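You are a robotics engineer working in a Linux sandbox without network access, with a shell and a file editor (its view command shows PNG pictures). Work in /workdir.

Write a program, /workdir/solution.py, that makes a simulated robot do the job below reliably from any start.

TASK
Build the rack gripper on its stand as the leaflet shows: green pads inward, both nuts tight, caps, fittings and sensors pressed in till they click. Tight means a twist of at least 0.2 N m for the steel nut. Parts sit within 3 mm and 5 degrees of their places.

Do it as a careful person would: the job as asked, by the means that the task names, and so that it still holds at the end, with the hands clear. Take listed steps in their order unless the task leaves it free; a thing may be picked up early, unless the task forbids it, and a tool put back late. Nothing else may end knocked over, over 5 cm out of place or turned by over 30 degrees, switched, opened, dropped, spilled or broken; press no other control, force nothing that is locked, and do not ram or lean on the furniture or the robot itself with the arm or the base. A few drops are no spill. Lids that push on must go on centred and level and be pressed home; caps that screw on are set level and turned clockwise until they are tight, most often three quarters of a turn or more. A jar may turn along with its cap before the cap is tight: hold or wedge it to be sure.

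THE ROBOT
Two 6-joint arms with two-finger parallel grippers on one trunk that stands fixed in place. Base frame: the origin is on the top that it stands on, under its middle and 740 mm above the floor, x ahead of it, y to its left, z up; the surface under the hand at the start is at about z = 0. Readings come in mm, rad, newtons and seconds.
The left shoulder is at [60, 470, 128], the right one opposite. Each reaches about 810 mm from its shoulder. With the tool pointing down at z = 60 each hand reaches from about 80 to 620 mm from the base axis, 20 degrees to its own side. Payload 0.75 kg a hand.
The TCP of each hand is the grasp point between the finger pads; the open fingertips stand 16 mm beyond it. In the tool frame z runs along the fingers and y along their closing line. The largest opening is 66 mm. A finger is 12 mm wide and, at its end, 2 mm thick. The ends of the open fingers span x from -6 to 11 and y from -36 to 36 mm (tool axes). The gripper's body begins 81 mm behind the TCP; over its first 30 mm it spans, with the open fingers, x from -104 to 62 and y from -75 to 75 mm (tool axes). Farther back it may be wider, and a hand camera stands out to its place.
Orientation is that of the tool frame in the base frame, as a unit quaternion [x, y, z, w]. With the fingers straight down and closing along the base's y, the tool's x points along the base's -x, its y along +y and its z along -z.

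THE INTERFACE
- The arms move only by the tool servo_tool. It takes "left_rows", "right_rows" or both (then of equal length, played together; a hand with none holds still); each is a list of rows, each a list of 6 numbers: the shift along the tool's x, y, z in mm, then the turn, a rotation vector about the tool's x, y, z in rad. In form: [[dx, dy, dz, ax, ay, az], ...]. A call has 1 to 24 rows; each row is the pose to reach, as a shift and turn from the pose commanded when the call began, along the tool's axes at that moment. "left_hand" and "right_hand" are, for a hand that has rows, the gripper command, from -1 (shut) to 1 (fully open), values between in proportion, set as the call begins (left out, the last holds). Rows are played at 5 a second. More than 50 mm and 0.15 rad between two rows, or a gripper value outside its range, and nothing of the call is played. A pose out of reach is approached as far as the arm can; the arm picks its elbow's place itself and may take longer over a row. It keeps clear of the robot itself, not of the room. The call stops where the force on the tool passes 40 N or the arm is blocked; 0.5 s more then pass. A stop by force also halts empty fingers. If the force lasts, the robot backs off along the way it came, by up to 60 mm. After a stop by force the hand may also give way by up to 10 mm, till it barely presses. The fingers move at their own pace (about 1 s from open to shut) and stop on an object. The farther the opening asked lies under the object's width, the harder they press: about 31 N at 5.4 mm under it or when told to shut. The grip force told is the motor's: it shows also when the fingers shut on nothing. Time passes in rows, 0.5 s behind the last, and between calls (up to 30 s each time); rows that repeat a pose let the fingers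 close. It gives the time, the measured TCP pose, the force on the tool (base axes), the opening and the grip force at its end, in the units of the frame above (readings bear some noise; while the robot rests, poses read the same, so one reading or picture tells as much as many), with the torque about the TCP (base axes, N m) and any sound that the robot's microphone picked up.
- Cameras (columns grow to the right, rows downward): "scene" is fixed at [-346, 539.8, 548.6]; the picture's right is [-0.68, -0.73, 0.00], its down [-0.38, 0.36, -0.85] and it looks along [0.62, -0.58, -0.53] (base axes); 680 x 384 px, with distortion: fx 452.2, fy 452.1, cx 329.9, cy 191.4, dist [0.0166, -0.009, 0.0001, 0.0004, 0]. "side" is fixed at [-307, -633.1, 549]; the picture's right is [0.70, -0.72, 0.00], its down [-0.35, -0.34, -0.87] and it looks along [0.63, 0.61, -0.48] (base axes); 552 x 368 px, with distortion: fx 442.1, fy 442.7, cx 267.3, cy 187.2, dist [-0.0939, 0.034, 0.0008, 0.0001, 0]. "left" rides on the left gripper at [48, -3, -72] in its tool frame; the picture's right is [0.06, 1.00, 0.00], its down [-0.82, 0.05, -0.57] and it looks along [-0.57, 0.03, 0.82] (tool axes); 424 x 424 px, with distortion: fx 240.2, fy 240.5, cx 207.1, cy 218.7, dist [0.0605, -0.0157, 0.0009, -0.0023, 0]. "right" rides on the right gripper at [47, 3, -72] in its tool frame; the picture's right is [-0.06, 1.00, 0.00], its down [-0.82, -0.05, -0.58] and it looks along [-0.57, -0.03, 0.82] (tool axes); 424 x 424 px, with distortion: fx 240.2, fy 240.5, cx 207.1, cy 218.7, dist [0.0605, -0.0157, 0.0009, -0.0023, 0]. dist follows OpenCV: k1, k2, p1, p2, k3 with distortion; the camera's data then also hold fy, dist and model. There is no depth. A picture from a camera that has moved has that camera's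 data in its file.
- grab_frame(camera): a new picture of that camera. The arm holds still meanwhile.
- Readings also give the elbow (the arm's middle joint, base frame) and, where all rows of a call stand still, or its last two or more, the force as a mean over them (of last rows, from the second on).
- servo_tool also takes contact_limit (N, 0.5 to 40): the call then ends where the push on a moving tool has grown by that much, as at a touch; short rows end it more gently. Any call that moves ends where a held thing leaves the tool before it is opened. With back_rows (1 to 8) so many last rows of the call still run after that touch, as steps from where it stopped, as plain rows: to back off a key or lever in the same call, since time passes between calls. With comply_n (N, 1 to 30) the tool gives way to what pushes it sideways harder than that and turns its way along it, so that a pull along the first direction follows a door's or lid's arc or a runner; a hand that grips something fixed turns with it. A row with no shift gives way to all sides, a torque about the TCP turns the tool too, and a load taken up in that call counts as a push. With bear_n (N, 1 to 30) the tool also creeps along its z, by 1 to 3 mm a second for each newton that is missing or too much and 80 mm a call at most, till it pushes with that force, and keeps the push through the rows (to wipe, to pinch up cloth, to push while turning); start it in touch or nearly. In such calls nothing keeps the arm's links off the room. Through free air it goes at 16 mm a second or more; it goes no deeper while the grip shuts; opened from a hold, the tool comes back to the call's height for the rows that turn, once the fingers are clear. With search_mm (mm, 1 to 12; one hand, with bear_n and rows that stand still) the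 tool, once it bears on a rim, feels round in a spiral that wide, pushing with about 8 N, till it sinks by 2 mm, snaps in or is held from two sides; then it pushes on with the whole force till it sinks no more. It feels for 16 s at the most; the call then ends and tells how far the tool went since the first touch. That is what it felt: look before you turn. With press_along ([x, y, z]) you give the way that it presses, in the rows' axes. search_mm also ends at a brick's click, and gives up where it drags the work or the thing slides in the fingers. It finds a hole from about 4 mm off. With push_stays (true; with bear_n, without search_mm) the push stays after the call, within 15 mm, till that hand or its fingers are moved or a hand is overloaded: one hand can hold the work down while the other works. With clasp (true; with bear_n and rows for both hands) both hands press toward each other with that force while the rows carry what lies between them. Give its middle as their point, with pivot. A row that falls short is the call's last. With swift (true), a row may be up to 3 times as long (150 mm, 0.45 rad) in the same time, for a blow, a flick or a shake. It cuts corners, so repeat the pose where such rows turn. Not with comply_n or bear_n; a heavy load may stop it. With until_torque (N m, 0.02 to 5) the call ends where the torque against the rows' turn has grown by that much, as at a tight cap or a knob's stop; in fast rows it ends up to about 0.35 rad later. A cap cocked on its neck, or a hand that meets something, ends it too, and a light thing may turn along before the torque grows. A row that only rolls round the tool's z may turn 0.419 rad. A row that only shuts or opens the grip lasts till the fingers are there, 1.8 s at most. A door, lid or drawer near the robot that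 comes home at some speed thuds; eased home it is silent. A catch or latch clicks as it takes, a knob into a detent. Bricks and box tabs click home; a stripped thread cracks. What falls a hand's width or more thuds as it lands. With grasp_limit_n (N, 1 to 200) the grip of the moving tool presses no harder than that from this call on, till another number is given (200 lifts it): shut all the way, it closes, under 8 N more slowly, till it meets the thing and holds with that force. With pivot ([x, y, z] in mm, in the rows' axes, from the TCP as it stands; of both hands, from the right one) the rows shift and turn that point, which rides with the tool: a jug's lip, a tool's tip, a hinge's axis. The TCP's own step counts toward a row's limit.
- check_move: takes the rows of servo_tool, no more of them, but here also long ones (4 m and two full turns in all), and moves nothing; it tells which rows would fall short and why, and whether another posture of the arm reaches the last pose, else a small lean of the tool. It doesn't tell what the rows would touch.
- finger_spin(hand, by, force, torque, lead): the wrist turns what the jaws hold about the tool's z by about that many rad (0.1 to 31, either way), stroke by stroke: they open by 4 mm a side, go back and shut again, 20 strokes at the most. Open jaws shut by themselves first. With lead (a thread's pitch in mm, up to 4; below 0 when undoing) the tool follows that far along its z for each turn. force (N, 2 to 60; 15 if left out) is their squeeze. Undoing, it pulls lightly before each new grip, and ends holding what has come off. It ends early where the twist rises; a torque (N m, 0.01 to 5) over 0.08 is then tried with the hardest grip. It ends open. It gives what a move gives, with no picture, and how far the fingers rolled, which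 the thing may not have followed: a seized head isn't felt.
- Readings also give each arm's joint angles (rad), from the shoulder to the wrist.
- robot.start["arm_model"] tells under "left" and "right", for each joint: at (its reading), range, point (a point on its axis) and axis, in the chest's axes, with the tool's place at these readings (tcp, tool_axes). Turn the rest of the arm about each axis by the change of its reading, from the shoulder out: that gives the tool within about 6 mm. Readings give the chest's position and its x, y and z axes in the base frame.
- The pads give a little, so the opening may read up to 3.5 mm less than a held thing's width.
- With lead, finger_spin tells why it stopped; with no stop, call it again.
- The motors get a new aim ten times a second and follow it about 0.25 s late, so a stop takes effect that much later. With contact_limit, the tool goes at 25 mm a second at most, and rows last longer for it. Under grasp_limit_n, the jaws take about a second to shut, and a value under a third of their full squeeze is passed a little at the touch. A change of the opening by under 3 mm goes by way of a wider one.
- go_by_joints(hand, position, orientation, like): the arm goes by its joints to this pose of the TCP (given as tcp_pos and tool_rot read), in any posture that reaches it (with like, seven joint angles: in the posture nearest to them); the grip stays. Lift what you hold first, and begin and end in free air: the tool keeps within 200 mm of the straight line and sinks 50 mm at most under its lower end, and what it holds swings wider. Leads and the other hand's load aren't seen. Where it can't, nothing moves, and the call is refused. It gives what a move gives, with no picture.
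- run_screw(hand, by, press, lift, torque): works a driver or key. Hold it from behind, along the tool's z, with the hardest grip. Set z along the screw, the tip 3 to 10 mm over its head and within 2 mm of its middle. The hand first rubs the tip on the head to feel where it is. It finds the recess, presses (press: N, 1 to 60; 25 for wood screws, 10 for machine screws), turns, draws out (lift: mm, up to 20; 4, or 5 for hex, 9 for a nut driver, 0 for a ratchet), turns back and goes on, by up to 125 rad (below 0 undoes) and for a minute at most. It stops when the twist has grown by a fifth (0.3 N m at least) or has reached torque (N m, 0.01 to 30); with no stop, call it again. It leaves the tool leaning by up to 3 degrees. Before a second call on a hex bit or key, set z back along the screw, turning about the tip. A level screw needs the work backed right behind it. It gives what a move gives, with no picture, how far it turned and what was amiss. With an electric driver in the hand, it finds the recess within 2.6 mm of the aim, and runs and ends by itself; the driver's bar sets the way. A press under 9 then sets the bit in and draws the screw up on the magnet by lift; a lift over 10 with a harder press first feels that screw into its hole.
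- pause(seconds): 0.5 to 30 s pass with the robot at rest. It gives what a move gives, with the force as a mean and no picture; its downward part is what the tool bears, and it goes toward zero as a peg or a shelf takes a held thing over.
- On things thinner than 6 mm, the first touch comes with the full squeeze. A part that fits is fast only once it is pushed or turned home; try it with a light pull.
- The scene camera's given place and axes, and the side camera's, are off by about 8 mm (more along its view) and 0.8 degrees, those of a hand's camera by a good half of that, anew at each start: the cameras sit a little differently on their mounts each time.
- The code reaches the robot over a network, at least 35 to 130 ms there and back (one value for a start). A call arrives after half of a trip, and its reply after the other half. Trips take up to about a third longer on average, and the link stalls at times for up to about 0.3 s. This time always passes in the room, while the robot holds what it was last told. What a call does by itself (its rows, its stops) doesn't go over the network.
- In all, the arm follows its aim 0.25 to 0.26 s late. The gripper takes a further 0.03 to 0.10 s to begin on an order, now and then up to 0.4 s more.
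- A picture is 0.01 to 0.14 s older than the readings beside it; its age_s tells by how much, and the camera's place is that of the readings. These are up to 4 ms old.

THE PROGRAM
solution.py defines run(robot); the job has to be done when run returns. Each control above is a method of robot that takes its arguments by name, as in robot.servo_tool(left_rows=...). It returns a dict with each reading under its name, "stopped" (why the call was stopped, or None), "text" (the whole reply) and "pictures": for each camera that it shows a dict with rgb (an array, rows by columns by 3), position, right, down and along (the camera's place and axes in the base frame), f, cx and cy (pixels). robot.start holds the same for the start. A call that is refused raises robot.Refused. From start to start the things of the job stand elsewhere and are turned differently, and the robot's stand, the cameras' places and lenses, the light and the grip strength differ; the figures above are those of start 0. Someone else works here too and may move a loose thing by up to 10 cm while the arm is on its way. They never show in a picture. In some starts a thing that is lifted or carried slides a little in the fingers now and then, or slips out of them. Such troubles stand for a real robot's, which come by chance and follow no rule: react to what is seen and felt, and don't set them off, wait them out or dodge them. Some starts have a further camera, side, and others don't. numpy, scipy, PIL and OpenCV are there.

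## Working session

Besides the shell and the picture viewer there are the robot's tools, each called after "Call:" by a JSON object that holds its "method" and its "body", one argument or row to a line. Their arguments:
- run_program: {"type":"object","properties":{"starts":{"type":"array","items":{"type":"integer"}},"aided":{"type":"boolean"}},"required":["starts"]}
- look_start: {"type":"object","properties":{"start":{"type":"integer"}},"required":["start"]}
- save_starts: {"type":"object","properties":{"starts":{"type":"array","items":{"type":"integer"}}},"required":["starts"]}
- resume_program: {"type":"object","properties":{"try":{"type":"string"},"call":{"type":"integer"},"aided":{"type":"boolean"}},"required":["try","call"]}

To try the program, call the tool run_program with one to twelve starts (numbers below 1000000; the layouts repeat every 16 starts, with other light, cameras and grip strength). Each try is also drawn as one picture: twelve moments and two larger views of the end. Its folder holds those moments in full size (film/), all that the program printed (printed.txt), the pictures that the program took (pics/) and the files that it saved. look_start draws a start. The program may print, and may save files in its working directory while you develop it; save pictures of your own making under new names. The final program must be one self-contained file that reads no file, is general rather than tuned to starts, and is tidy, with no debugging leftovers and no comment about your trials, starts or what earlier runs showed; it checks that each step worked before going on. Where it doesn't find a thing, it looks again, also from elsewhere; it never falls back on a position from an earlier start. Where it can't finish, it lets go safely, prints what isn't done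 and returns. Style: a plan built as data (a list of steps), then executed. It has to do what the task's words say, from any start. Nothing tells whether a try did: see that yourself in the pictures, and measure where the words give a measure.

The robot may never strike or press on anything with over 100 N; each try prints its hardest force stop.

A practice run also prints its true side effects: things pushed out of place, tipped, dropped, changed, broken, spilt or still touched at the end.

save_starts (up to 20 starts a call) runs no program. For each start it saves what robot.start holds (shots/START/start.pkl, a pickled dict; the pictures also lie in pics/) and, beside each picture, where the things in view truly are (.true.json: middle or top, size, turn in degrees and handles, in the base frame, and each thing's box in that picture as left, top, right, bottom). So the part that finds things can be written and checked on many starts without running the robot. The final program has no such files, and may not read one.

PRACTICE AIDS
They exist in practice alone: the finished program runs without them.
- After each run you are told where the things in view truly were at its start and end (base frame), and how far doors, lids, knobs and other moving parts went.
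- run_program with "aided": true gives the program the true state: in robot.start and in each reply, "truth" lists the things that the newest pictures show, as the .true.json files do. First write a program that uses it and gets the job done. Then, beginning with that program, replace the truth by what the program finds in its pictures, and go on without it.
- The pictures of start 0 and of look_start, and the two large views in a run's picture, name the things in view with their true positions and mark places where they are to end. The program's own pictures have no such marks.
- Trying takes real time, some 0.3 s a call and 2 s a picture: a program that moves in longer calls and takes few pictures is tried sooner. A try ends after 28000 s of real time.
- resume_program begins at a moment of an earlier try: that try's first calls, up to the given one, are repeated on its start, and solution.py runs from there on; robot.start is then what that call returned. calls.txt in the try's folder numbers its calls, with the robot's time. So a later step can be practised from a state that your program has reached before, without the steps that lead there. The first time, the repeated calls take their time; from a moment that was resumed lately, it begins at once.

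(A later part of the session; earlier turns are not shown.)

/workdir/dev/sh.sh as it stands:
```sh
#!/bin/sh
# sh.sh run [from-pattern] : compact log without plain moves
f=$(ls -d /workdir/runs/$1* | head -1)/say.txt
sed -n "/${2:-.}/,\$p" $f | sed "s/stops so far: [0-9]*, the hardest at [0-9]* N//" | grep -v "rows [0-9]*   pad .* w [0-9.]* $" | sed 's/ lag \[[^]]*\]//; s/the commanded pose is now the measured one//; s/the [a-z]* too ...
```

```bash
cd /workdir/dev; grep -E "^#####|TROUBLE|TRUTH|^way|HEARD|likeness|again|checkpoint trouble|jaw off" ../runs/026_start109/say.txt | cut -c1-190
```

```text
##### mount the wrist plate
way True left 3.0661782844207632 lean 10.000000000000012 yaw 89.33905533611663 [362. 354.   0.] [369.88 -11.14  33.99]
   likeness wrist plate 0.95475304
   TRUTH [([0.8, 5.5, 39.0], -89.0, 0, [34.0, 44.0])]
##### mount the housing
way True left 3.286985510152633 lean 10.000000000000012 yaw 89.28681951859394 [286. 210.   0.] [370.46 -10.83  43.97]
   likeness housing 0.5401441
   TRUTH [([-1.9, -5.2, 9.1], -90.0, 0, [44.0, 62.0])]
##### mount the pinion
way True right 2.755572764854762 lean 10.000000000000012 yaw -90.77336768220505 [ 304. -322.    0.] [370.14 -10.97  51.89]
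   likeness pinion 0.8405186
 270 r rows 3  {'bear_n': 12, 'search_mm': 3} pad [370.7  -9.2  69.5] lag [0 0 0 0 0 0] F [3.8 4.8 4.2] w 12.4 the right tool went since the first touch: [-1.7, -2.8, -9.9] | stopped in row 
   TRUTH [([-0.6, -4.8, 17.8], -155.0, 0, [52.0, 73.0])]
##### mount the left jaw
way True right 4.982103039412044 lean 19.999999999999993 yaw -90.6866410004575 [ 291.14 -230.28    0.  ] [371.06  12.86  53.22]
   likeness jaw 0.9252651
   TRUTH [([-23.9, -6.3, 27.7], 90.0, 0, [52.0, 93.0])]
##### mount the right jaw
way True right 2.290540540540543 lean 0.0 yaw 89.3348920943872 [ 316.15 -467.42    0.  ] [370.78 -34.42  53.27]
   likeness jaw 0.83035314
   TRUTH [([22.6, -5.0, 27.7], -90.0, 0, [52.0, 93.0]), ([-24.4, -6.6, 27.8], 90.0, 0, [52.0, 93.0])]
##### centre the left jaw
   likeness jaw 0.0
jaw off [-0.82  0.64 -0.01] left 2.5955678215966005
   TRUTH [([22.6, -5.0, 27.7], -90.0, 0, [52.0, 93.0]), ([-24.4, -6.6, 27.7], 90.0, 0, [52.0, 93.0])]
   TRUTH [([22.6, -5.0, 27.7], -90.0, 0, [52.0, 93.0]), ([-24.4, -6.6, 27.7], 90.0, 0, [52.0, 93.0])]
##### centre the right jaw
   likeness jaw 0.011249017
jaw off [ 0.03  0.38 -0.14] right 2.613639454070265
   TRUTH [([22.6, -4.9, 27.7], -90.0, 0, [52.0, 93.0]), ([-24.4, -6.5, 27.7], 90.0, 0, [52.0, 93.0])]
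   TRUTH [([22.6, -4.9, 27.7], -90.0, 0, [52.0, 93.0]), ([-24.4, -6.5, 27.7], 90.0, 0, [52.0, 93.0])]
##### mount the cover
   likeness fitting 0.21777818
way True right 11.645713903770565 lean 10.000000000000012 yaw -90.64012155623936 [480.27 -33.25   0.03] [370.11 -11.63  61.82]
   likeness cover 0.73533046
   TRUTH [([-2.5, -5.4, 20.8], -90.0, 0, [62.0, 70.0])]
##### screw on the left nut
way False right 7.875168307498308 lean 0.0 yaw 0.0 [ 134. -308.    0.] [230. -20.   0.]
   likeness nut 0.8890341
way True left 3.8735210146504646 lean 0.0 yaw -90.73529639017501 [230. -20.   0.] [369.54  16.43  69.78]
   likeness nut 0.847548
 513 l rows 3  {'bear_n': 6, 'search_mm': 3} pad [369.9  17.6  79.9] lag [0 0 0 0 0 0] F [ 0.6 -2.1  1.4] w 25.2 the left tool went since the first touch: [-0.1, -2.2, -5.7] | stopped in row
   TRUTH [([-28.0, -6.6, 42.8], -101.0, 1, [79.0, 96.0])]
   TRUTH [([-28.0, -5.6, 37.8], -62.0, 0, [75.0, 91.0])]
   TRUTH [([-28.0, -5.6, 37.8], -25.0, 0, [75.0, 91.0])]
   TRUTH [([-28.0, -5.6, 36.8], 9.0, 0, [74.0, 90.0])]
   TRUTH [([-29.0, -5.6, 35.8], 38.0, 0, [73.0, 89.0])]
   TRUTH [([-29.0, -5.6, 34.8], 70.0, 0, [72.0, 88.0])]
   TRUTH [([-29.0, -5.6, 33.8], 102.0, 0, [71.0, 87.0])]
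   TRUTH [([-29.0, -5.6, 32.8], -115.0, 0, [70.0, 86.0])]
   TRUTH [([-29.0, -5.5, 32.8], -119.0, 0, [70.0, 86.0])]
   TRUTH [([-29.0, -5.5, 32.8], -119.0, 0, [70.0, 86.0])]
##### screw on the right nut
way True right 2.29725743976814 lean 0.0 yaw -75.79107243990457 [ 225.67 -302.47   -0.04] [369.17 -38.01  69.89]
   likeness nut 0.8692085
 669 r rows 3  {'bear_n': 6, 'search_mm': 3} pad [368.8 -34.3  80.4] lag [0 0 0 0 0 0] F [1.9 4.1 1.7] w 25.2 the right tool went since the first touch: [0.5, -1.4, -5.0] | stopped in row 3 
   TRUTH [([-29.0, -5.6, 32.8], -119.0, 0, [70.0, 86.0]), ([27.0, -4.6, 37.7], -119.0, 0, [75.0, 91.0])]
   TRUTH [([-29.0, -5.6, 32.8], -119.0, 0, [70.0, 86.0]), ([27.0, -4.6, 36.7], -86.0, 0, [74.0, 91.0])]
   TRUTH [([-29.0, -5.6, 32.8], -119.0, 0, [70.0, 86.0]), ([27.0, -4.6, 36.7], -52.0, 0, [74.0, 90.0])]
   TRUTH [([-29.0, -5.6, 32.8], -119.0, 0, [70.0, 86.0]), ([27.0, -4.6, 35.7], -17.0, 0, [73.0, 89.0])]
   TRUTH [([-29.0, -5.6, 32.8], -119.0, 0, [70.0, 86.0]), ([27.0, -4.6, 34.7], 19.0, 0, [72.0, 88.0])]
   TRUTH [([-29.0, -5.6, 32.8], -119.0, 0, [70.0, 86.0]), ([27.0, -4.6, 33.7], 55.0, 0, [71.0, 87.0])]
   TRUTH [([-29.0, -5.6, 32.8], -119.0, 0, [70.0, 86.0]), ([27.0, -4.6, 32.7], -177.0, 0, [70.0, 86.0])]
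   TRUTH [([-29.0, -5.6, 32.8], -119.0, 0, [70.0, 86.0]), ([27.0, -4.6, 32.7], -178.0, 0, [70.0, 86.0])]
   TRUTH [([-29.0, -5.6, 32.8], -119.0, 0, [70.0, 86.0]), ([27.0, -4.6, 32.7], -178.0, 0, [70.0, 86.0])]
##### mount the left finger
way False right 7.831895392733319 lean 0.0 yaw 0.0 [ 520.34 -265.89    0.  ] [130. -40.   0.]
   likeness finger 0.77075803
way True left 3.4963831193696855 lean 0.0 yaw 88.54329742813124 [130. -40.   0.] [371.22  57.48  74.82]
   likeness finger 0.82157874
   TRUTH [([-70.6, -5.7, 67.8], 90.0, 0, [74.0, 153.0])]
##### mount the right finger
way True right 4.256433831716826 lean 0.0 yaw -91.38161128846285 [ 487.45 -335.87    0.05] [369.06 -78.25  74.62]
   likeness finger 0.8057645
   TRUTH [([68.4, -4.9, 67.7], -90.0, 0, [74.0, 153.0]), ([-80.6, -7.9, 70.8], 89.0, 15, [72.0, 160.0])]
##### press in the left cap
way True right 8.084564184386743 lean 19.999999999999993 yaw 89.0512748168008 [ 404. -436.    0.] [371.08  52.85  84.17]
   likeness cap 0.8689187
      HEARD 962 servo_tool ['heard: snap']
 962 r rows 3  {'bear_n': 22, 'search_mm': 3} pad [372.3  55.4  91.9] lag [0 0 0 0 0 0] F [0.7 1.5 1.4] w 14.6 the right tool went since the first touch: [0.1, 3.5, -1.0] | heard: snap | sto
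   TRUTH [([-63.8, -6.6, 46.8], 151.0, 0, [84.0, 100.0])]
##### press in the right cap
way True right 6.044351141224576 lean 10.000000000000012 yaw -90.80929930405294 [ 422. -314.    0.] [369.19 -70.42  84.21]
   likeness cap 0.9121664
      HEARD 1019 servo_tool ['heard: snap']
 1019 r rows 3  {'bear_n': 22, 'search_mm': 3} pad [368.5 -74.8  90.1] lag [0 0 0 0 0 0] F [3.9 4.  5.5] w 14.2 the right tool went since the first touch: [-2.3, -4.6, -9.4] | heard: snap | 
   TRUTH [([64.7, -5.0, 46.7], -69.0, 0, [84.0, 100.0]), ([-63.3, -6.6, 46.8], 151.0, 0, [84.0, 100.0])]
##### centre the left jaw
   likeness jaw 0.0
jaw off [ 3.8   0.83 -0.46] right 15.418242498857976
   TRUTH [([27.7, -5.8, 26.7], -90.0, 0, [52.0, 93.0]), ([-27.3, -5.9, 26.7], 90.0, 0, [52.0, 93.0])]
   likeness jaw 0.0
jaw off [ 4.23  0.82 -0.32] right 14.487008685800316
   TRUTH [([27.7, -5.8, 26.7], -90.0, 0, [52.0, 93.0]), ([-24.3, -5.8, 26.7], 90.0, 0, [52.0, 93.0])]
   likeness jaw 0.0
jaw off [ 0.48  0.56 -0.35] right 14.401619870180683
   TRUTH [([27.6, -5.8, 26.7], -90.0, 0, [52.0, 93.0]), ([-22.4, -5.8, 26.7], 90.0, 0, [52.0, 93.0])]
   TRUTH [([27.6, -5.8, 26.7], -90.0, 0, [52.0, 93.0]), ([-22.4, -5.8, 26.7], 90.0, 0, [52.0, 93.0])]
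##### centre the right jaw
   likeness jaw 0.0
jaw off [ 0.33 -0.57  0.02] right 12.779804913658484
   TRUTH [([27.7, -5.8, 26.7], -90.0, 0, [52.0, 93.0]), ([-22.3, -5.8, 26.7], 90.0, 0, [52.0, 93.0])]
   TRUTH [([27.7, -5.8, 26.7], -90.0, 0, [52.0, 93.0]), ([-22.3, -5.8, 26.7], 90.0, 0, [52.0, 93.0])]
##### press in the left fitting
way True left 3.6346485380941513 lean 10.000000000000012 yaw -1.1363608062874624 [170.  40.   0.] [329.72  61.39  49.28]
TROUBLE the fitting is not where it was
== checkpoint trouble call 1086 time 1533.5
again fitting 0.42 [142.  28.   0.] 0.0
way True left 5.521780010757952 lean 19.999999999999993 yaw -1.1344058937623704 [ 268. -106.    0.] [329.73  61.38  49.18]
   likeness fitting 0.91944855
      HEARD 1241 servo_tool ['heard: snap']
 1241 l rows 3  {'bear_n': 22, 'search_mm': 3} pad [331.7  61.   65.4] lag [0 0 0 0 0 0] F [ 1.3 -3.3  2.4] w 15.6 the left tool went since the first touch: [0.4, 0.0, -0.9] | heard: snap | 
   TRUTH [([-69.5, -48.6, 16.8], 157.0, 0, [48.0, 76.0])]
##### press in the right fitting
TROUBLE no fitting was found
== checkpoint trouble call 1247 time 1770.3
TROUBLE no fitting was found
== checkpoint trouble call 1346 time 1918.7
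TROUBLE no fitting was found
== checkpoint trouble call 1446 time 2080.7
TROUBLE no fitting was found
== checkpoint trouble call 1546 time 2240.9
TROUBLE no fitting was found
== checkpoint trouble call 1646 time 2403.0
TROUBLE no fitting was found
== checkpoint trouble call 1746 time 2564.7
```

```bash
cd /workdir/runs/026_start109; ls -l --time-style=full-iso cp_*.pkl | awk '{print substr($7,1,8), $5, $9}' | sort | tr '\n' ';'; du -sh . ; df -h /workdir | tail -1; cd ../../dev; ./sh.sh 026 "mount the cover" 170 | head -40; cat sv.py
```

```text
02:18:22 61197890 cp_106.pkl;02:19:46 1846765 cp_161.pkl;02:21:25 1846770 cp_198.pkl;02:23:30 1846778 cp_276.pkl;02:24:27 1846796 cp_319.pkl;02:25:26 1846805 cp_358.pkl;02:25:35 1846801 cp_364.pkl;02:25:44 1846799 cp_370.pkl;02:28:36 1846810 cp_452.pkl;02:35:20 1846869 cp_635.pkl;02:40:20 1846877 cp_779.pkl;02:42:50 1846858 cp_867.pkl;02:44:11 1846865 cp_911.pkl;02:46:38 1846887 cp_968.pkl;02:49:00 1846904 cp_1025.pkl;02:50:39 1846907 cp_1076.pkl;02:50:47 1846906 cp_1082.pkl;02:51:00 1846898 cp_1086.pkl;02:55:05 1893557 cp_1247.pkl;02:58:13 59480166 cp_1346.pkl;03:01:28 59516442 cp_1446.pkl;03:04:31 59555029 cp_1546.pkl;03:07:43 59595913 cp_1646.pkl;03:10:38 59639110 cp_1746.pkl;714M	.
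/dev/vda        252G  3.4G   78G   5% /
##### mount the cover
 371 r rows 9 open 33  pad [481.4 -16.8 106.9] F [5.4 5.5 5.5] w 33.2 
   373 see stand 0.77 n56 [ 0.6 -0.   0.1] [ 0.2 -0.2  0. ]
   373 see housing 0.72 n78 [ 0.6 -0.2  0.4] [ 0.1 -0.1  0. ]
   373 see fitting 0.65 n216 [ 2.6  0.6 -0.4] [0.1 0.  0. ]
   likeness fitting 0.21777818
   373 see cover 0.69 n150 [ 0.4 -2.7  0.4] [-0.1  0.1  1.6]
   377 see fitting 0.57 n220 [-0.1  0.5  0.2] [ 0. -0.  0.]
pick miss [0.1  0.53 0.31]
   383 see fitting 0.49 n226 [0.4 0.6 0. ] [ 0.1 -0.1 -0. ]
 384 r rows 6 open 0  pad [483.5 -20.5  25.1] F [-3.2 -2.8  5.1] w 15.6 
   387 see fitting held 0.54 n115 [0.  0.1 0.8] [ 0.3 -0.5 -0. ]
   387 see fitting held wide 0.54 n115 [-0.   0.1  0.9] [ 0.4 -0.6 -0. ]
   390 see fitting held 0.62 n115 [ 0. -0. -0.] [ 0.   0.2 -0. ]
   390 see fitting held wide 0.62 n116 [ 0.  -0.  -0.1] [ 0.1  0.3 -0. ]
   390 see stand 0.58 n103 [-0.   0.8 -0.9] [ 0.3 -0.1 -0.2]
   390 see housing 0.49 n244 [ 0.1 -0.1 -0. ] [-0.  0.  0.]
lowered to -0.7 [0.37 0.68 0.22]
 398 r rows 3 open 25  pad [169.3  39.7  14.1] F [-0.8 -5.8 -3.3] w 24.6 
way True right 11.645713903770565 lean 10.000000000000012 yaw -90.64012155623936 [480.27 -33.25   0.03] [370.11 -11.63  61.82]
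 400 r rows 15 open 66  pad [464.7 -45.6  90.4] F [-18.7 -17.2  -4.5] w 66.0 
   402 see stand 0.64 n112 [0.6 0.3 1.2] [-0.2 -0.1  0. ]
   402 see housing 0.72 n129 [ 0.3  0.1 -1.5] [-0.1 -0.2 -0.1]
   402 see cover 0.61 n183 [-1.2  0.8  0.3] [-0.   0.   0.1]
   likeness cover 0.73533046
   406 see cover 0.60 n180 [ 0.  -0.1  0.4] [ 0.  -0.2 -0.1]
pick miss [0.76 0.78 0.48]
   412 see cover 0.59 n180 [0.1 0.1 0.2] [ 0.  -0.1  0.1]
 413 r rows 6 open 0  pad [479.6 -35.5   6.6] F [14.8 15.1  9.3] w 51.0 
   416 see cover held 0.64 n164 [-0.5 -0.   0.1] [-0.1  0.1  0.1]
   416 see cover held wide 0.64 n164 [-0.5 -0.   0.1] [-0.1  0.1  0.1]
   419 see cover held 0.67 n164 [-0. -0. -0.] [ 0.1 -0.1 -0. ]
   419 see cover held wide 0.67 n164 [-0.1 -0.  -0. ] [ 0.1 -0.2 -0. ]
   419 see stand 0.95 n47 [-0.  -0.2 -0.1] [-0.   0.   0.1]
   419 see housing 0.78 n182 [-0.1 -0.2 -0. ] [-0.  -0.  -0.5]
   423 see cover held 0.66 n164 [-0.  0.  0.] [-0.1 -0.  -0. ]
   423 see cover held wide 0.66 n164 [-0.  0.  0.] [-0.2 -0.1 -0. ]
   423 see stand 0.92 n48 [-0.  -0.4  0. ] [-0.1  0.   0.2]
   423 see housing 0.78 n190 [ 0.1 -0.3 -0.1] [-0.  -0.1 -0.4]
align miss [1.06 2.11 0.89]
# sv.py run n1 n2 ... : pictures with matches; options: -z zoom crop around the finger tips, -r raw
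exec(open('/workdir/dev/env.py').read())
args=[a for a in sys.argv[1:] if not a.startswith('-')]; opts=[a for a in sys.argv[1:] if a.startswith('-')]
run=glob.glob('/workdir/runs/'+args[0]+'*')[0]; L=readlog(run+'/log.pkl'); ims=[]; labs=[]
pics=[e for e in L if e['tag']=='pic']
want=[pics[-int(a[1:])]['n'] if a[0]=='l' else int(a) for a in args[1:]]
for n in want:
    p=[e for e in pics if e['n']==n][0]; v=View(p['pic']); sc=4 if '-z' in opts else 2 if len(want)<=2 else 1.25
    a=cv2.resize(np.clip(v.rgb,0,255).astype(np.uint8)[:,:,::-1],None,fx=sc,fy=sc,interpolation=cv2.INTER_CUBIC)
    if '-g' in opts: a=(255*(a/255.)**0.6).astype(np.uint8)
    if '-r' not in opts:
        for k,m in enumerate(e for e in L if e['tag']=='match' and e['n']==n):
            for u in m['pixels']: cv2.circle(a,tuple(np.round((u+0.5)*sc-0.5).astype(int)),1 if sc>=2 else 0,[(0,255,0),(255,0,255),(0,255,255),(0,0,255),(255,255,0)][k%5],-1)
    if '-z' in opts: a=a[90*4:240*4,132*4:282*4]
    ims.append(np.ascontiguousarray(a[::-1,::-1])); labs.append(n)
grid(ims,'/workdir/v/o.png',2 if len(ims) in (2,4) else min(3,len(ims)),labs)
```

```bash
cd /workdir/runs/026_start109; du -sh *| sort -h | tail -4; ls pics | grep -c png; sed -n 200,225p calls.txt | cut -c1-120; awk '{print $2}' calls.txt | sort | uniq -c | head; ls -l --time-style=full-iso pics/*.png | awk '{print substr($7,1,12), $9}' | sort | sed -n 70,84p; for d in ../007_start*; do echo $d $(ls -l --time-style=full-iso $d/pics/*.png | awk '{print substr($7,1,8)}' | sort | sed -n '1p;$p'); done; free -m
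```

```text
57M	cp_1746.pkl
59M	cp_106.pkl
113M	pics
223M	log.pkl
428
200 305.5 s servo_tool
201 306.6 s pause
202 306.7 s grab_frame
203 309.1 s servo_tool
204 310.2 s servo_tool
205 311.3 s pause
206 311.5 s grab_frame
207 312.6 s servo_tool
208 313.6 s servo_tool
209 314.7 s servo_tool
210 315.7 s servo_tool
211 316.8 s servo_tool
212 317.9 s pause
213 318.0 s grab_frame
214 320.1 s servo_tool
215 322.1 s servo_tool
216 323.2 s pause
217 323.4 s grab_frame
218 327.6 s servo_tool
219 328.7 s pause
220 328.8 s grab_frame
221 330.3 s servo_tool
222 331.3 s servo_tool
223 332.4 s pause
224 332.6 s grab_frame
225 333.8 s servo_tool
      1 1001.0
      1 1002.0
      1 1003.1
      1 1004.1
      1 1005.1
      1 1007.2
      1 1011.0
      1 1011.1
      1 1012.3
      1 1013.3
00:00:00.000 pics/1156_left.png
00:00:00.000 pics/1159_left.png
00:00:00.000 pics/1162_left.png
00:00:00.000 pics/1165_left.png
00:00:00.000 pics/1168_left.png
00:00:00.000 pics/116_right.png
00:00:00.000 pics/1171_left.png
00:00:00.000 pics/1174_left.png
00:00:00.000 pics/1177_left.png
00:00:00.000 pics/1180_left.png
00:00:00.000 pics/1184_left.png
00:00:00.000 pics/1187_left.png
00:00:00.000 pics/1190_left.png
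00:00:00.000 pics/1193_left.png
00:00:00.000 pics/1196_left.png
../007_start0 00:00:00 00:00:00
../007_start1 00:00:00 00:00:00
../007_start10 00:00:00 00:00:00
../007_start11 00:00:00 00:00:00
../007_start2 00:00:00 00:00:00
../007_start3 00:00:00 00:00:00
../007_start4 00:00:00 00:00:00
../007_start5 00:00:00 00:00:00
../007_start6 00:00:00 00:00:00
../007_start7 00:00:00 00:00:00
../007_start8 00:00:00 00:00:00
../007_start9 00:00:00 00:00:00
               total        used        free      shared  buff/cache   available
Mem:            3984         273        3802          13          66        3711
Swap:              0           0           0
```

```bash
cd /workdir/dev; sed -n '/##### mount the left finger/,/##### press in the left cap/p' ../runs/026_start109/say.txt | sed -n '/way True left/,$p' | grep -v "held wide\|see stand" | cut -c1-150 | sed -n '22,200p' | grep -v "see housing" | head -75
```

```text
 830 l rows 15   pad [371.6  51.5 112.8] lag [ 1 62  4 -4 -1  0] F [ 1.  -1.7 -8.3] w 23.2 
   832 see finger held 0.61 n176 [ 0.1  0.  -0.1] [-0.   0.1 -0. ]
   832 see jaw 0.27 n80 [-0.2  0.3 -0.2] [-0.  -0.1 -0.1]
 833 l rows 2   pad [371.9  52.  122. ] lag [ 2 58 -8  4  6 -7] F [ 14.5 -18.5   3.2] w 23.2 
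 834 l rows 3   pad [372.2  51.8 115.9] lag [ 4 55 -9  2  5 -1] F [ 13.  -16.4   2.5] w 23.2 
   836 see finger held 0.61 n176 [ 0. -0. -0.] [-0.   0.1  0. ]
   836 see jaw 0.60 n76 [ 3.3  0.2 -0. ] [-0.   0.1  0.4]
 837 l rows 2   pad [371.5  55.7 108.5] lag [ 5 55 -5  2  3  6] F [ 14.1 -17.1   1.1] w 23.2 
 838 l rows 2   pad [370.7  54.5 108.1] lag [ 5 55 -9  5  6  1] F [ 12.7 -15.8   2.3] w 23.2 
 839 l rows 2   pad [371.5  56.2 102.7] lag [ 6 53  0  2  1 -3] F [ 13.  -17.5   1.3] w 23.2 
 840 l rows 2   pad [371.2  56.6 102.2] lag [ 9 50  7  1 -2 -2] F [ 7.4 -8.5 -2.1] w 23.2 
align miss [1.69 0.34 0.09]
 841 l rows 5   pad [371.5  55.7 131.5] lag [10 51 14  2 -3 -2] F [-1.4  1.3 -7.7] w 23.2 
   843 see finger held 0.63 n176 [-0. -0. -0.] [-0.   0.1  0. ]
   843 see jaw 0.55 n131 [-0.  -0.  -0.2] [-0.   0.2  0.2]
 844 l rows 4   pad [370.2  55.  120.7] lag [10 46  2  1  1  8] F [ 13.9 -14.3   2.7] w 23.2 
 845 l rows 2   pad [371.1  54.1 116.8] lag [ 10  46 -10  -1   8   8] F [ 10.6 -12.6   3.1] w 23.2 
   847 see finger held 0.61 n176 [-0.  0.  0.] [-0.  0. -0.]
   847 see jaw 0.58 n80 [ 0.1 -0.1 -0.2] [0.1 0.1 0.2]
 848 l rows 2   pad [371.6  55.4 109.5] lag [10 45 -7  1  5  2] F [ 7.4 -8.6  0.9] w 23.2 
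 849 l rows 2   pad [368.3  55.9 109.5] lag [ 9 45 -6  4  5 -3] F [-2.3  2.5 -3.1] w 23.2 
 850 l rows 2   pad [372.6  55.6 103.9] lag [ 4 45 -6  7  2 -4] F [ 10.  -13.9   2.2] w 23.2 
 851 l rows 2   pad [371.   56.2 101.4] lag [ 5 42 -1  8  1 -3] F [ 10.1 -12.6   2.3] w 23.2 
align miss [0.98 0.04 0.64]
 852 l rows 2   pad [371.8  56.3 103.9] lag [10 13 17 -1 -7  1] F [-11.1  14.4  -4.1] w 23.2 
 853 l rows 2   pad [372.2  54.9 101.6] lag [ 11  12  15   3 -10   4] F [-11.7  14.8  -4.2] w 23.2 
 854 l rows 3   pad [370.5  54.6  96.6] lag [11 18 -4  3  4  7] F [ 2.6 -3.6  3.7] w 23.2 
 855 l rows 2   pad [371.5  54.9  95.5] lag [10 17 -9  1  7  8] F [ 2.6 -3.4  4.9] w 23.2 
 856 l rows 2   pad [370.8  55.5  91.7] lag [10 18 -8  6  8  1] F [ 3.  -3.9  4.6] w 23.2 
 857 l rows 2   pad [370.7  55.6  87.4] lag [10 16 -1  7  2 -3] F [ 3.4 -4.6  3.5] w 23.2 
 858 l rows 2   pad [371.5  54.6  86.5] lag [11 14 -4  6  3 -1] F [ 3.2 -3.1  4.2] w 23.2 
 859 l rows 2   pad [370.7  55.5  82.7] lag [11 13  0  5  0  0] F [ 3.7 -3.7  3.8] w 23.2 
 860 l rows 2   pad [370.6  55.5  80.4] lag [11 14 -3  5  5  8] F [-2.8  4.5  2.6] w 23.2 
 861 l rows 2   pad [371.2  54.4  80.4] lag [10 10 -3  5  3  6] F [ 6.4 -7.2 12.5] w 23.2 
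 862 l rows 2   pad [371.2  54.4  80.4] lag [ 10   6  -3  -1 -11   6] F [ 2.1 -2.1  7.5] w 23.4 
lowered to 0.4 [0.85 0.42 0.41]
 863 l rows 3 open 32  pad [370.6  55.   81.9] lag [ 5 36  1  5  8  1] F [-6.3  6.5 -5. ] w 32.4 
 864 l rows 3   pad [372.1  59.5 118.3] lag [ 8 18 14 -1 -2  2] F [-10.8  12.6  -5.6] w 32.4 
   866 see finger 0.73 n234 [-1.1 -1.1  0.1] [-0.6  0.6 -0. ]
   TRUTH [([-70.6, -5.7, 67.8], 90.0, 0, [74.0, 153.0])]
== checkpoint mount the left finger call 867 time 1223.4
##### mount the right finger
way True right 4.256433831716826 lean 0.0 yaw -91.38161128846285 [ 487.45 -335.87    0.05] [369.06 -78.25  74.62]
 868 l rows 18   pad [245.1 400.3 261.4] lag [ -7  25  -4   9   4 -10] F [ 7.1 -4.2  6.5] w 32.4 
 870 r rows 25 open 40  pad [ 498.8 -332.4   93.1] lag [ -5  14 -32   0  22  -9] F [2.1 0.8 4.9] w 40.4 
   872 see finger 0.71 n220 [-1.1  0.3  0.1] [-0.3  0.5 -0.1]
   likeness finger 0.8057645
 873 r rows 8   pad [ 486.5 -331.9   37.6] lag [-2 -1  0 -2  2 -2] F [3.2 0.2 4.7] w 40.4 
 874 r rows 3   pad [ 493.7 -331.1   36. ] lag [-1  3 12  2 -3  0] F [-13.2  -5.1  -0.8] w 40.4 
   876 see finger 0.71 n232 [-1.2 -0.   0.5] [-0.1  0.3 -0.1]
 877 r rows 3   pad [ 493.5 -331.    30.6] lag [ 3  5 -4 -6  1  2] F [3.1 1.8 5. ] w 40.4 
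 878 r rows 3   pad [ 492.2 -332.4   21.4] lag [ 0  1 -3  0  6  2] F [2.9 1.  4.5] w 40.4 
 879 r rows 3   pad [ 493.3 -332.3    7. ] lag [ 0  5 -5 -4  3  3] F [3.  1.7 5.2] w 40.4 
 880 r rows 2   pad [ 492.4 -332.2    6.1] lag [ 0  6 -4 -4  2  1] F [4.  0.7 4.1] w 40.4 
pick miss [0.24 0.44 0.48]
   882 see finger 0.66 n186 [-0.8 -0.1 -0. ] [-0.1  0.1 -0.1]
 883 r rows 6 open 0  pad [ 494.4 -335.6    5.7] lag [ -5   5   0 -10  -9   1] F [5.6 0.6 6. ] w 23.4 
 884 r rows 8   pad [ 490.4 -332.9   32.5] lag [-1 42 19 -1 -3  3] F [-0.3 -1.1 -8. ] w 23.4 
   886 see finger held 0.66 n163 [ 1.   0.1 -0.1] [-0.1  0.6  0.6]
 887 r rows 15   pad [367.  -71.4 136.9] lag [ 0 -4 27  2 -7  7] F [-10.6 -15.8  -5.3] w 23.4 
   889 see finger held 0.70 n164 [ 0.1 -0.  -0. ] [-0. -0.  0.]
   889 see jaw 0.63 n81 [ 0.3 -0.   0.2] [-0.   0.2  0.4]
 890 r rows 5   pad [369.1 -71.1 115.7] lag [ 2  2  3  2  1 -1] F [1.8 3.4 4.9] w 23.4 
 891 r rows 2   pad [369.3 -72.2 112.4] lag [ 1  3  6  5  2 -9] F [1.5 3.6 5.1] w 23.4 
   893 see finger held 0.64 n164 [ 0.1  0.  -0. ] [ 0.  -0.1 -0. ]
   893 see jaw 0.63 n63 [-0.1 -0.5 -0.2] [-0.1  0.4  0.5]
 894 r rows 2   pad [370.5 -70.9 109.6] lag [-1  6  2  1  2  1] F [1.8 3.1 3.8] w 23.4 
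 895 r rows 2   pad [369.9 -71.4 106.4] lag [-1  6  2 -2  2  1] F [2.  3.5 4.8] w 23.4 
 896 r rows 2   pad [369.7 -72.  103.6] lag [-1  5  4 -3  1 -1] F [2.5 3.5 5.9] w 23.4 
 897 r rows 2   pad [369.7 -71.1 102.8] lag [-1  6 -2 -4  7  2] F [2.3 3.5 4.2] w 23.4 
align miss [0.35 1.31 0.48]
 898 r rows 2   pad [369.8 -71.5  99.4] lag [-1  9 -6 -4 11  3] F [3.5 3.9 4.4] w 23.4 
 899 r rows 2   pad [369.6 -70.4  95.4] lag [ 0 11 -6 -4  7  4] F [3.1 3.5 3.9] w 23.4 
 900 r rows 2   pad [370.1 -72.3  90.5] lag [-2 10  1  5 -1 -5] F [4.1 5.1 3.8] w 23.4 
 901 r rows 2   pad [370.3 -71.5  89.1] lag [-4 11 -6  4  9 -7] F [3.3 4.7 5. ] w 23.4 
```

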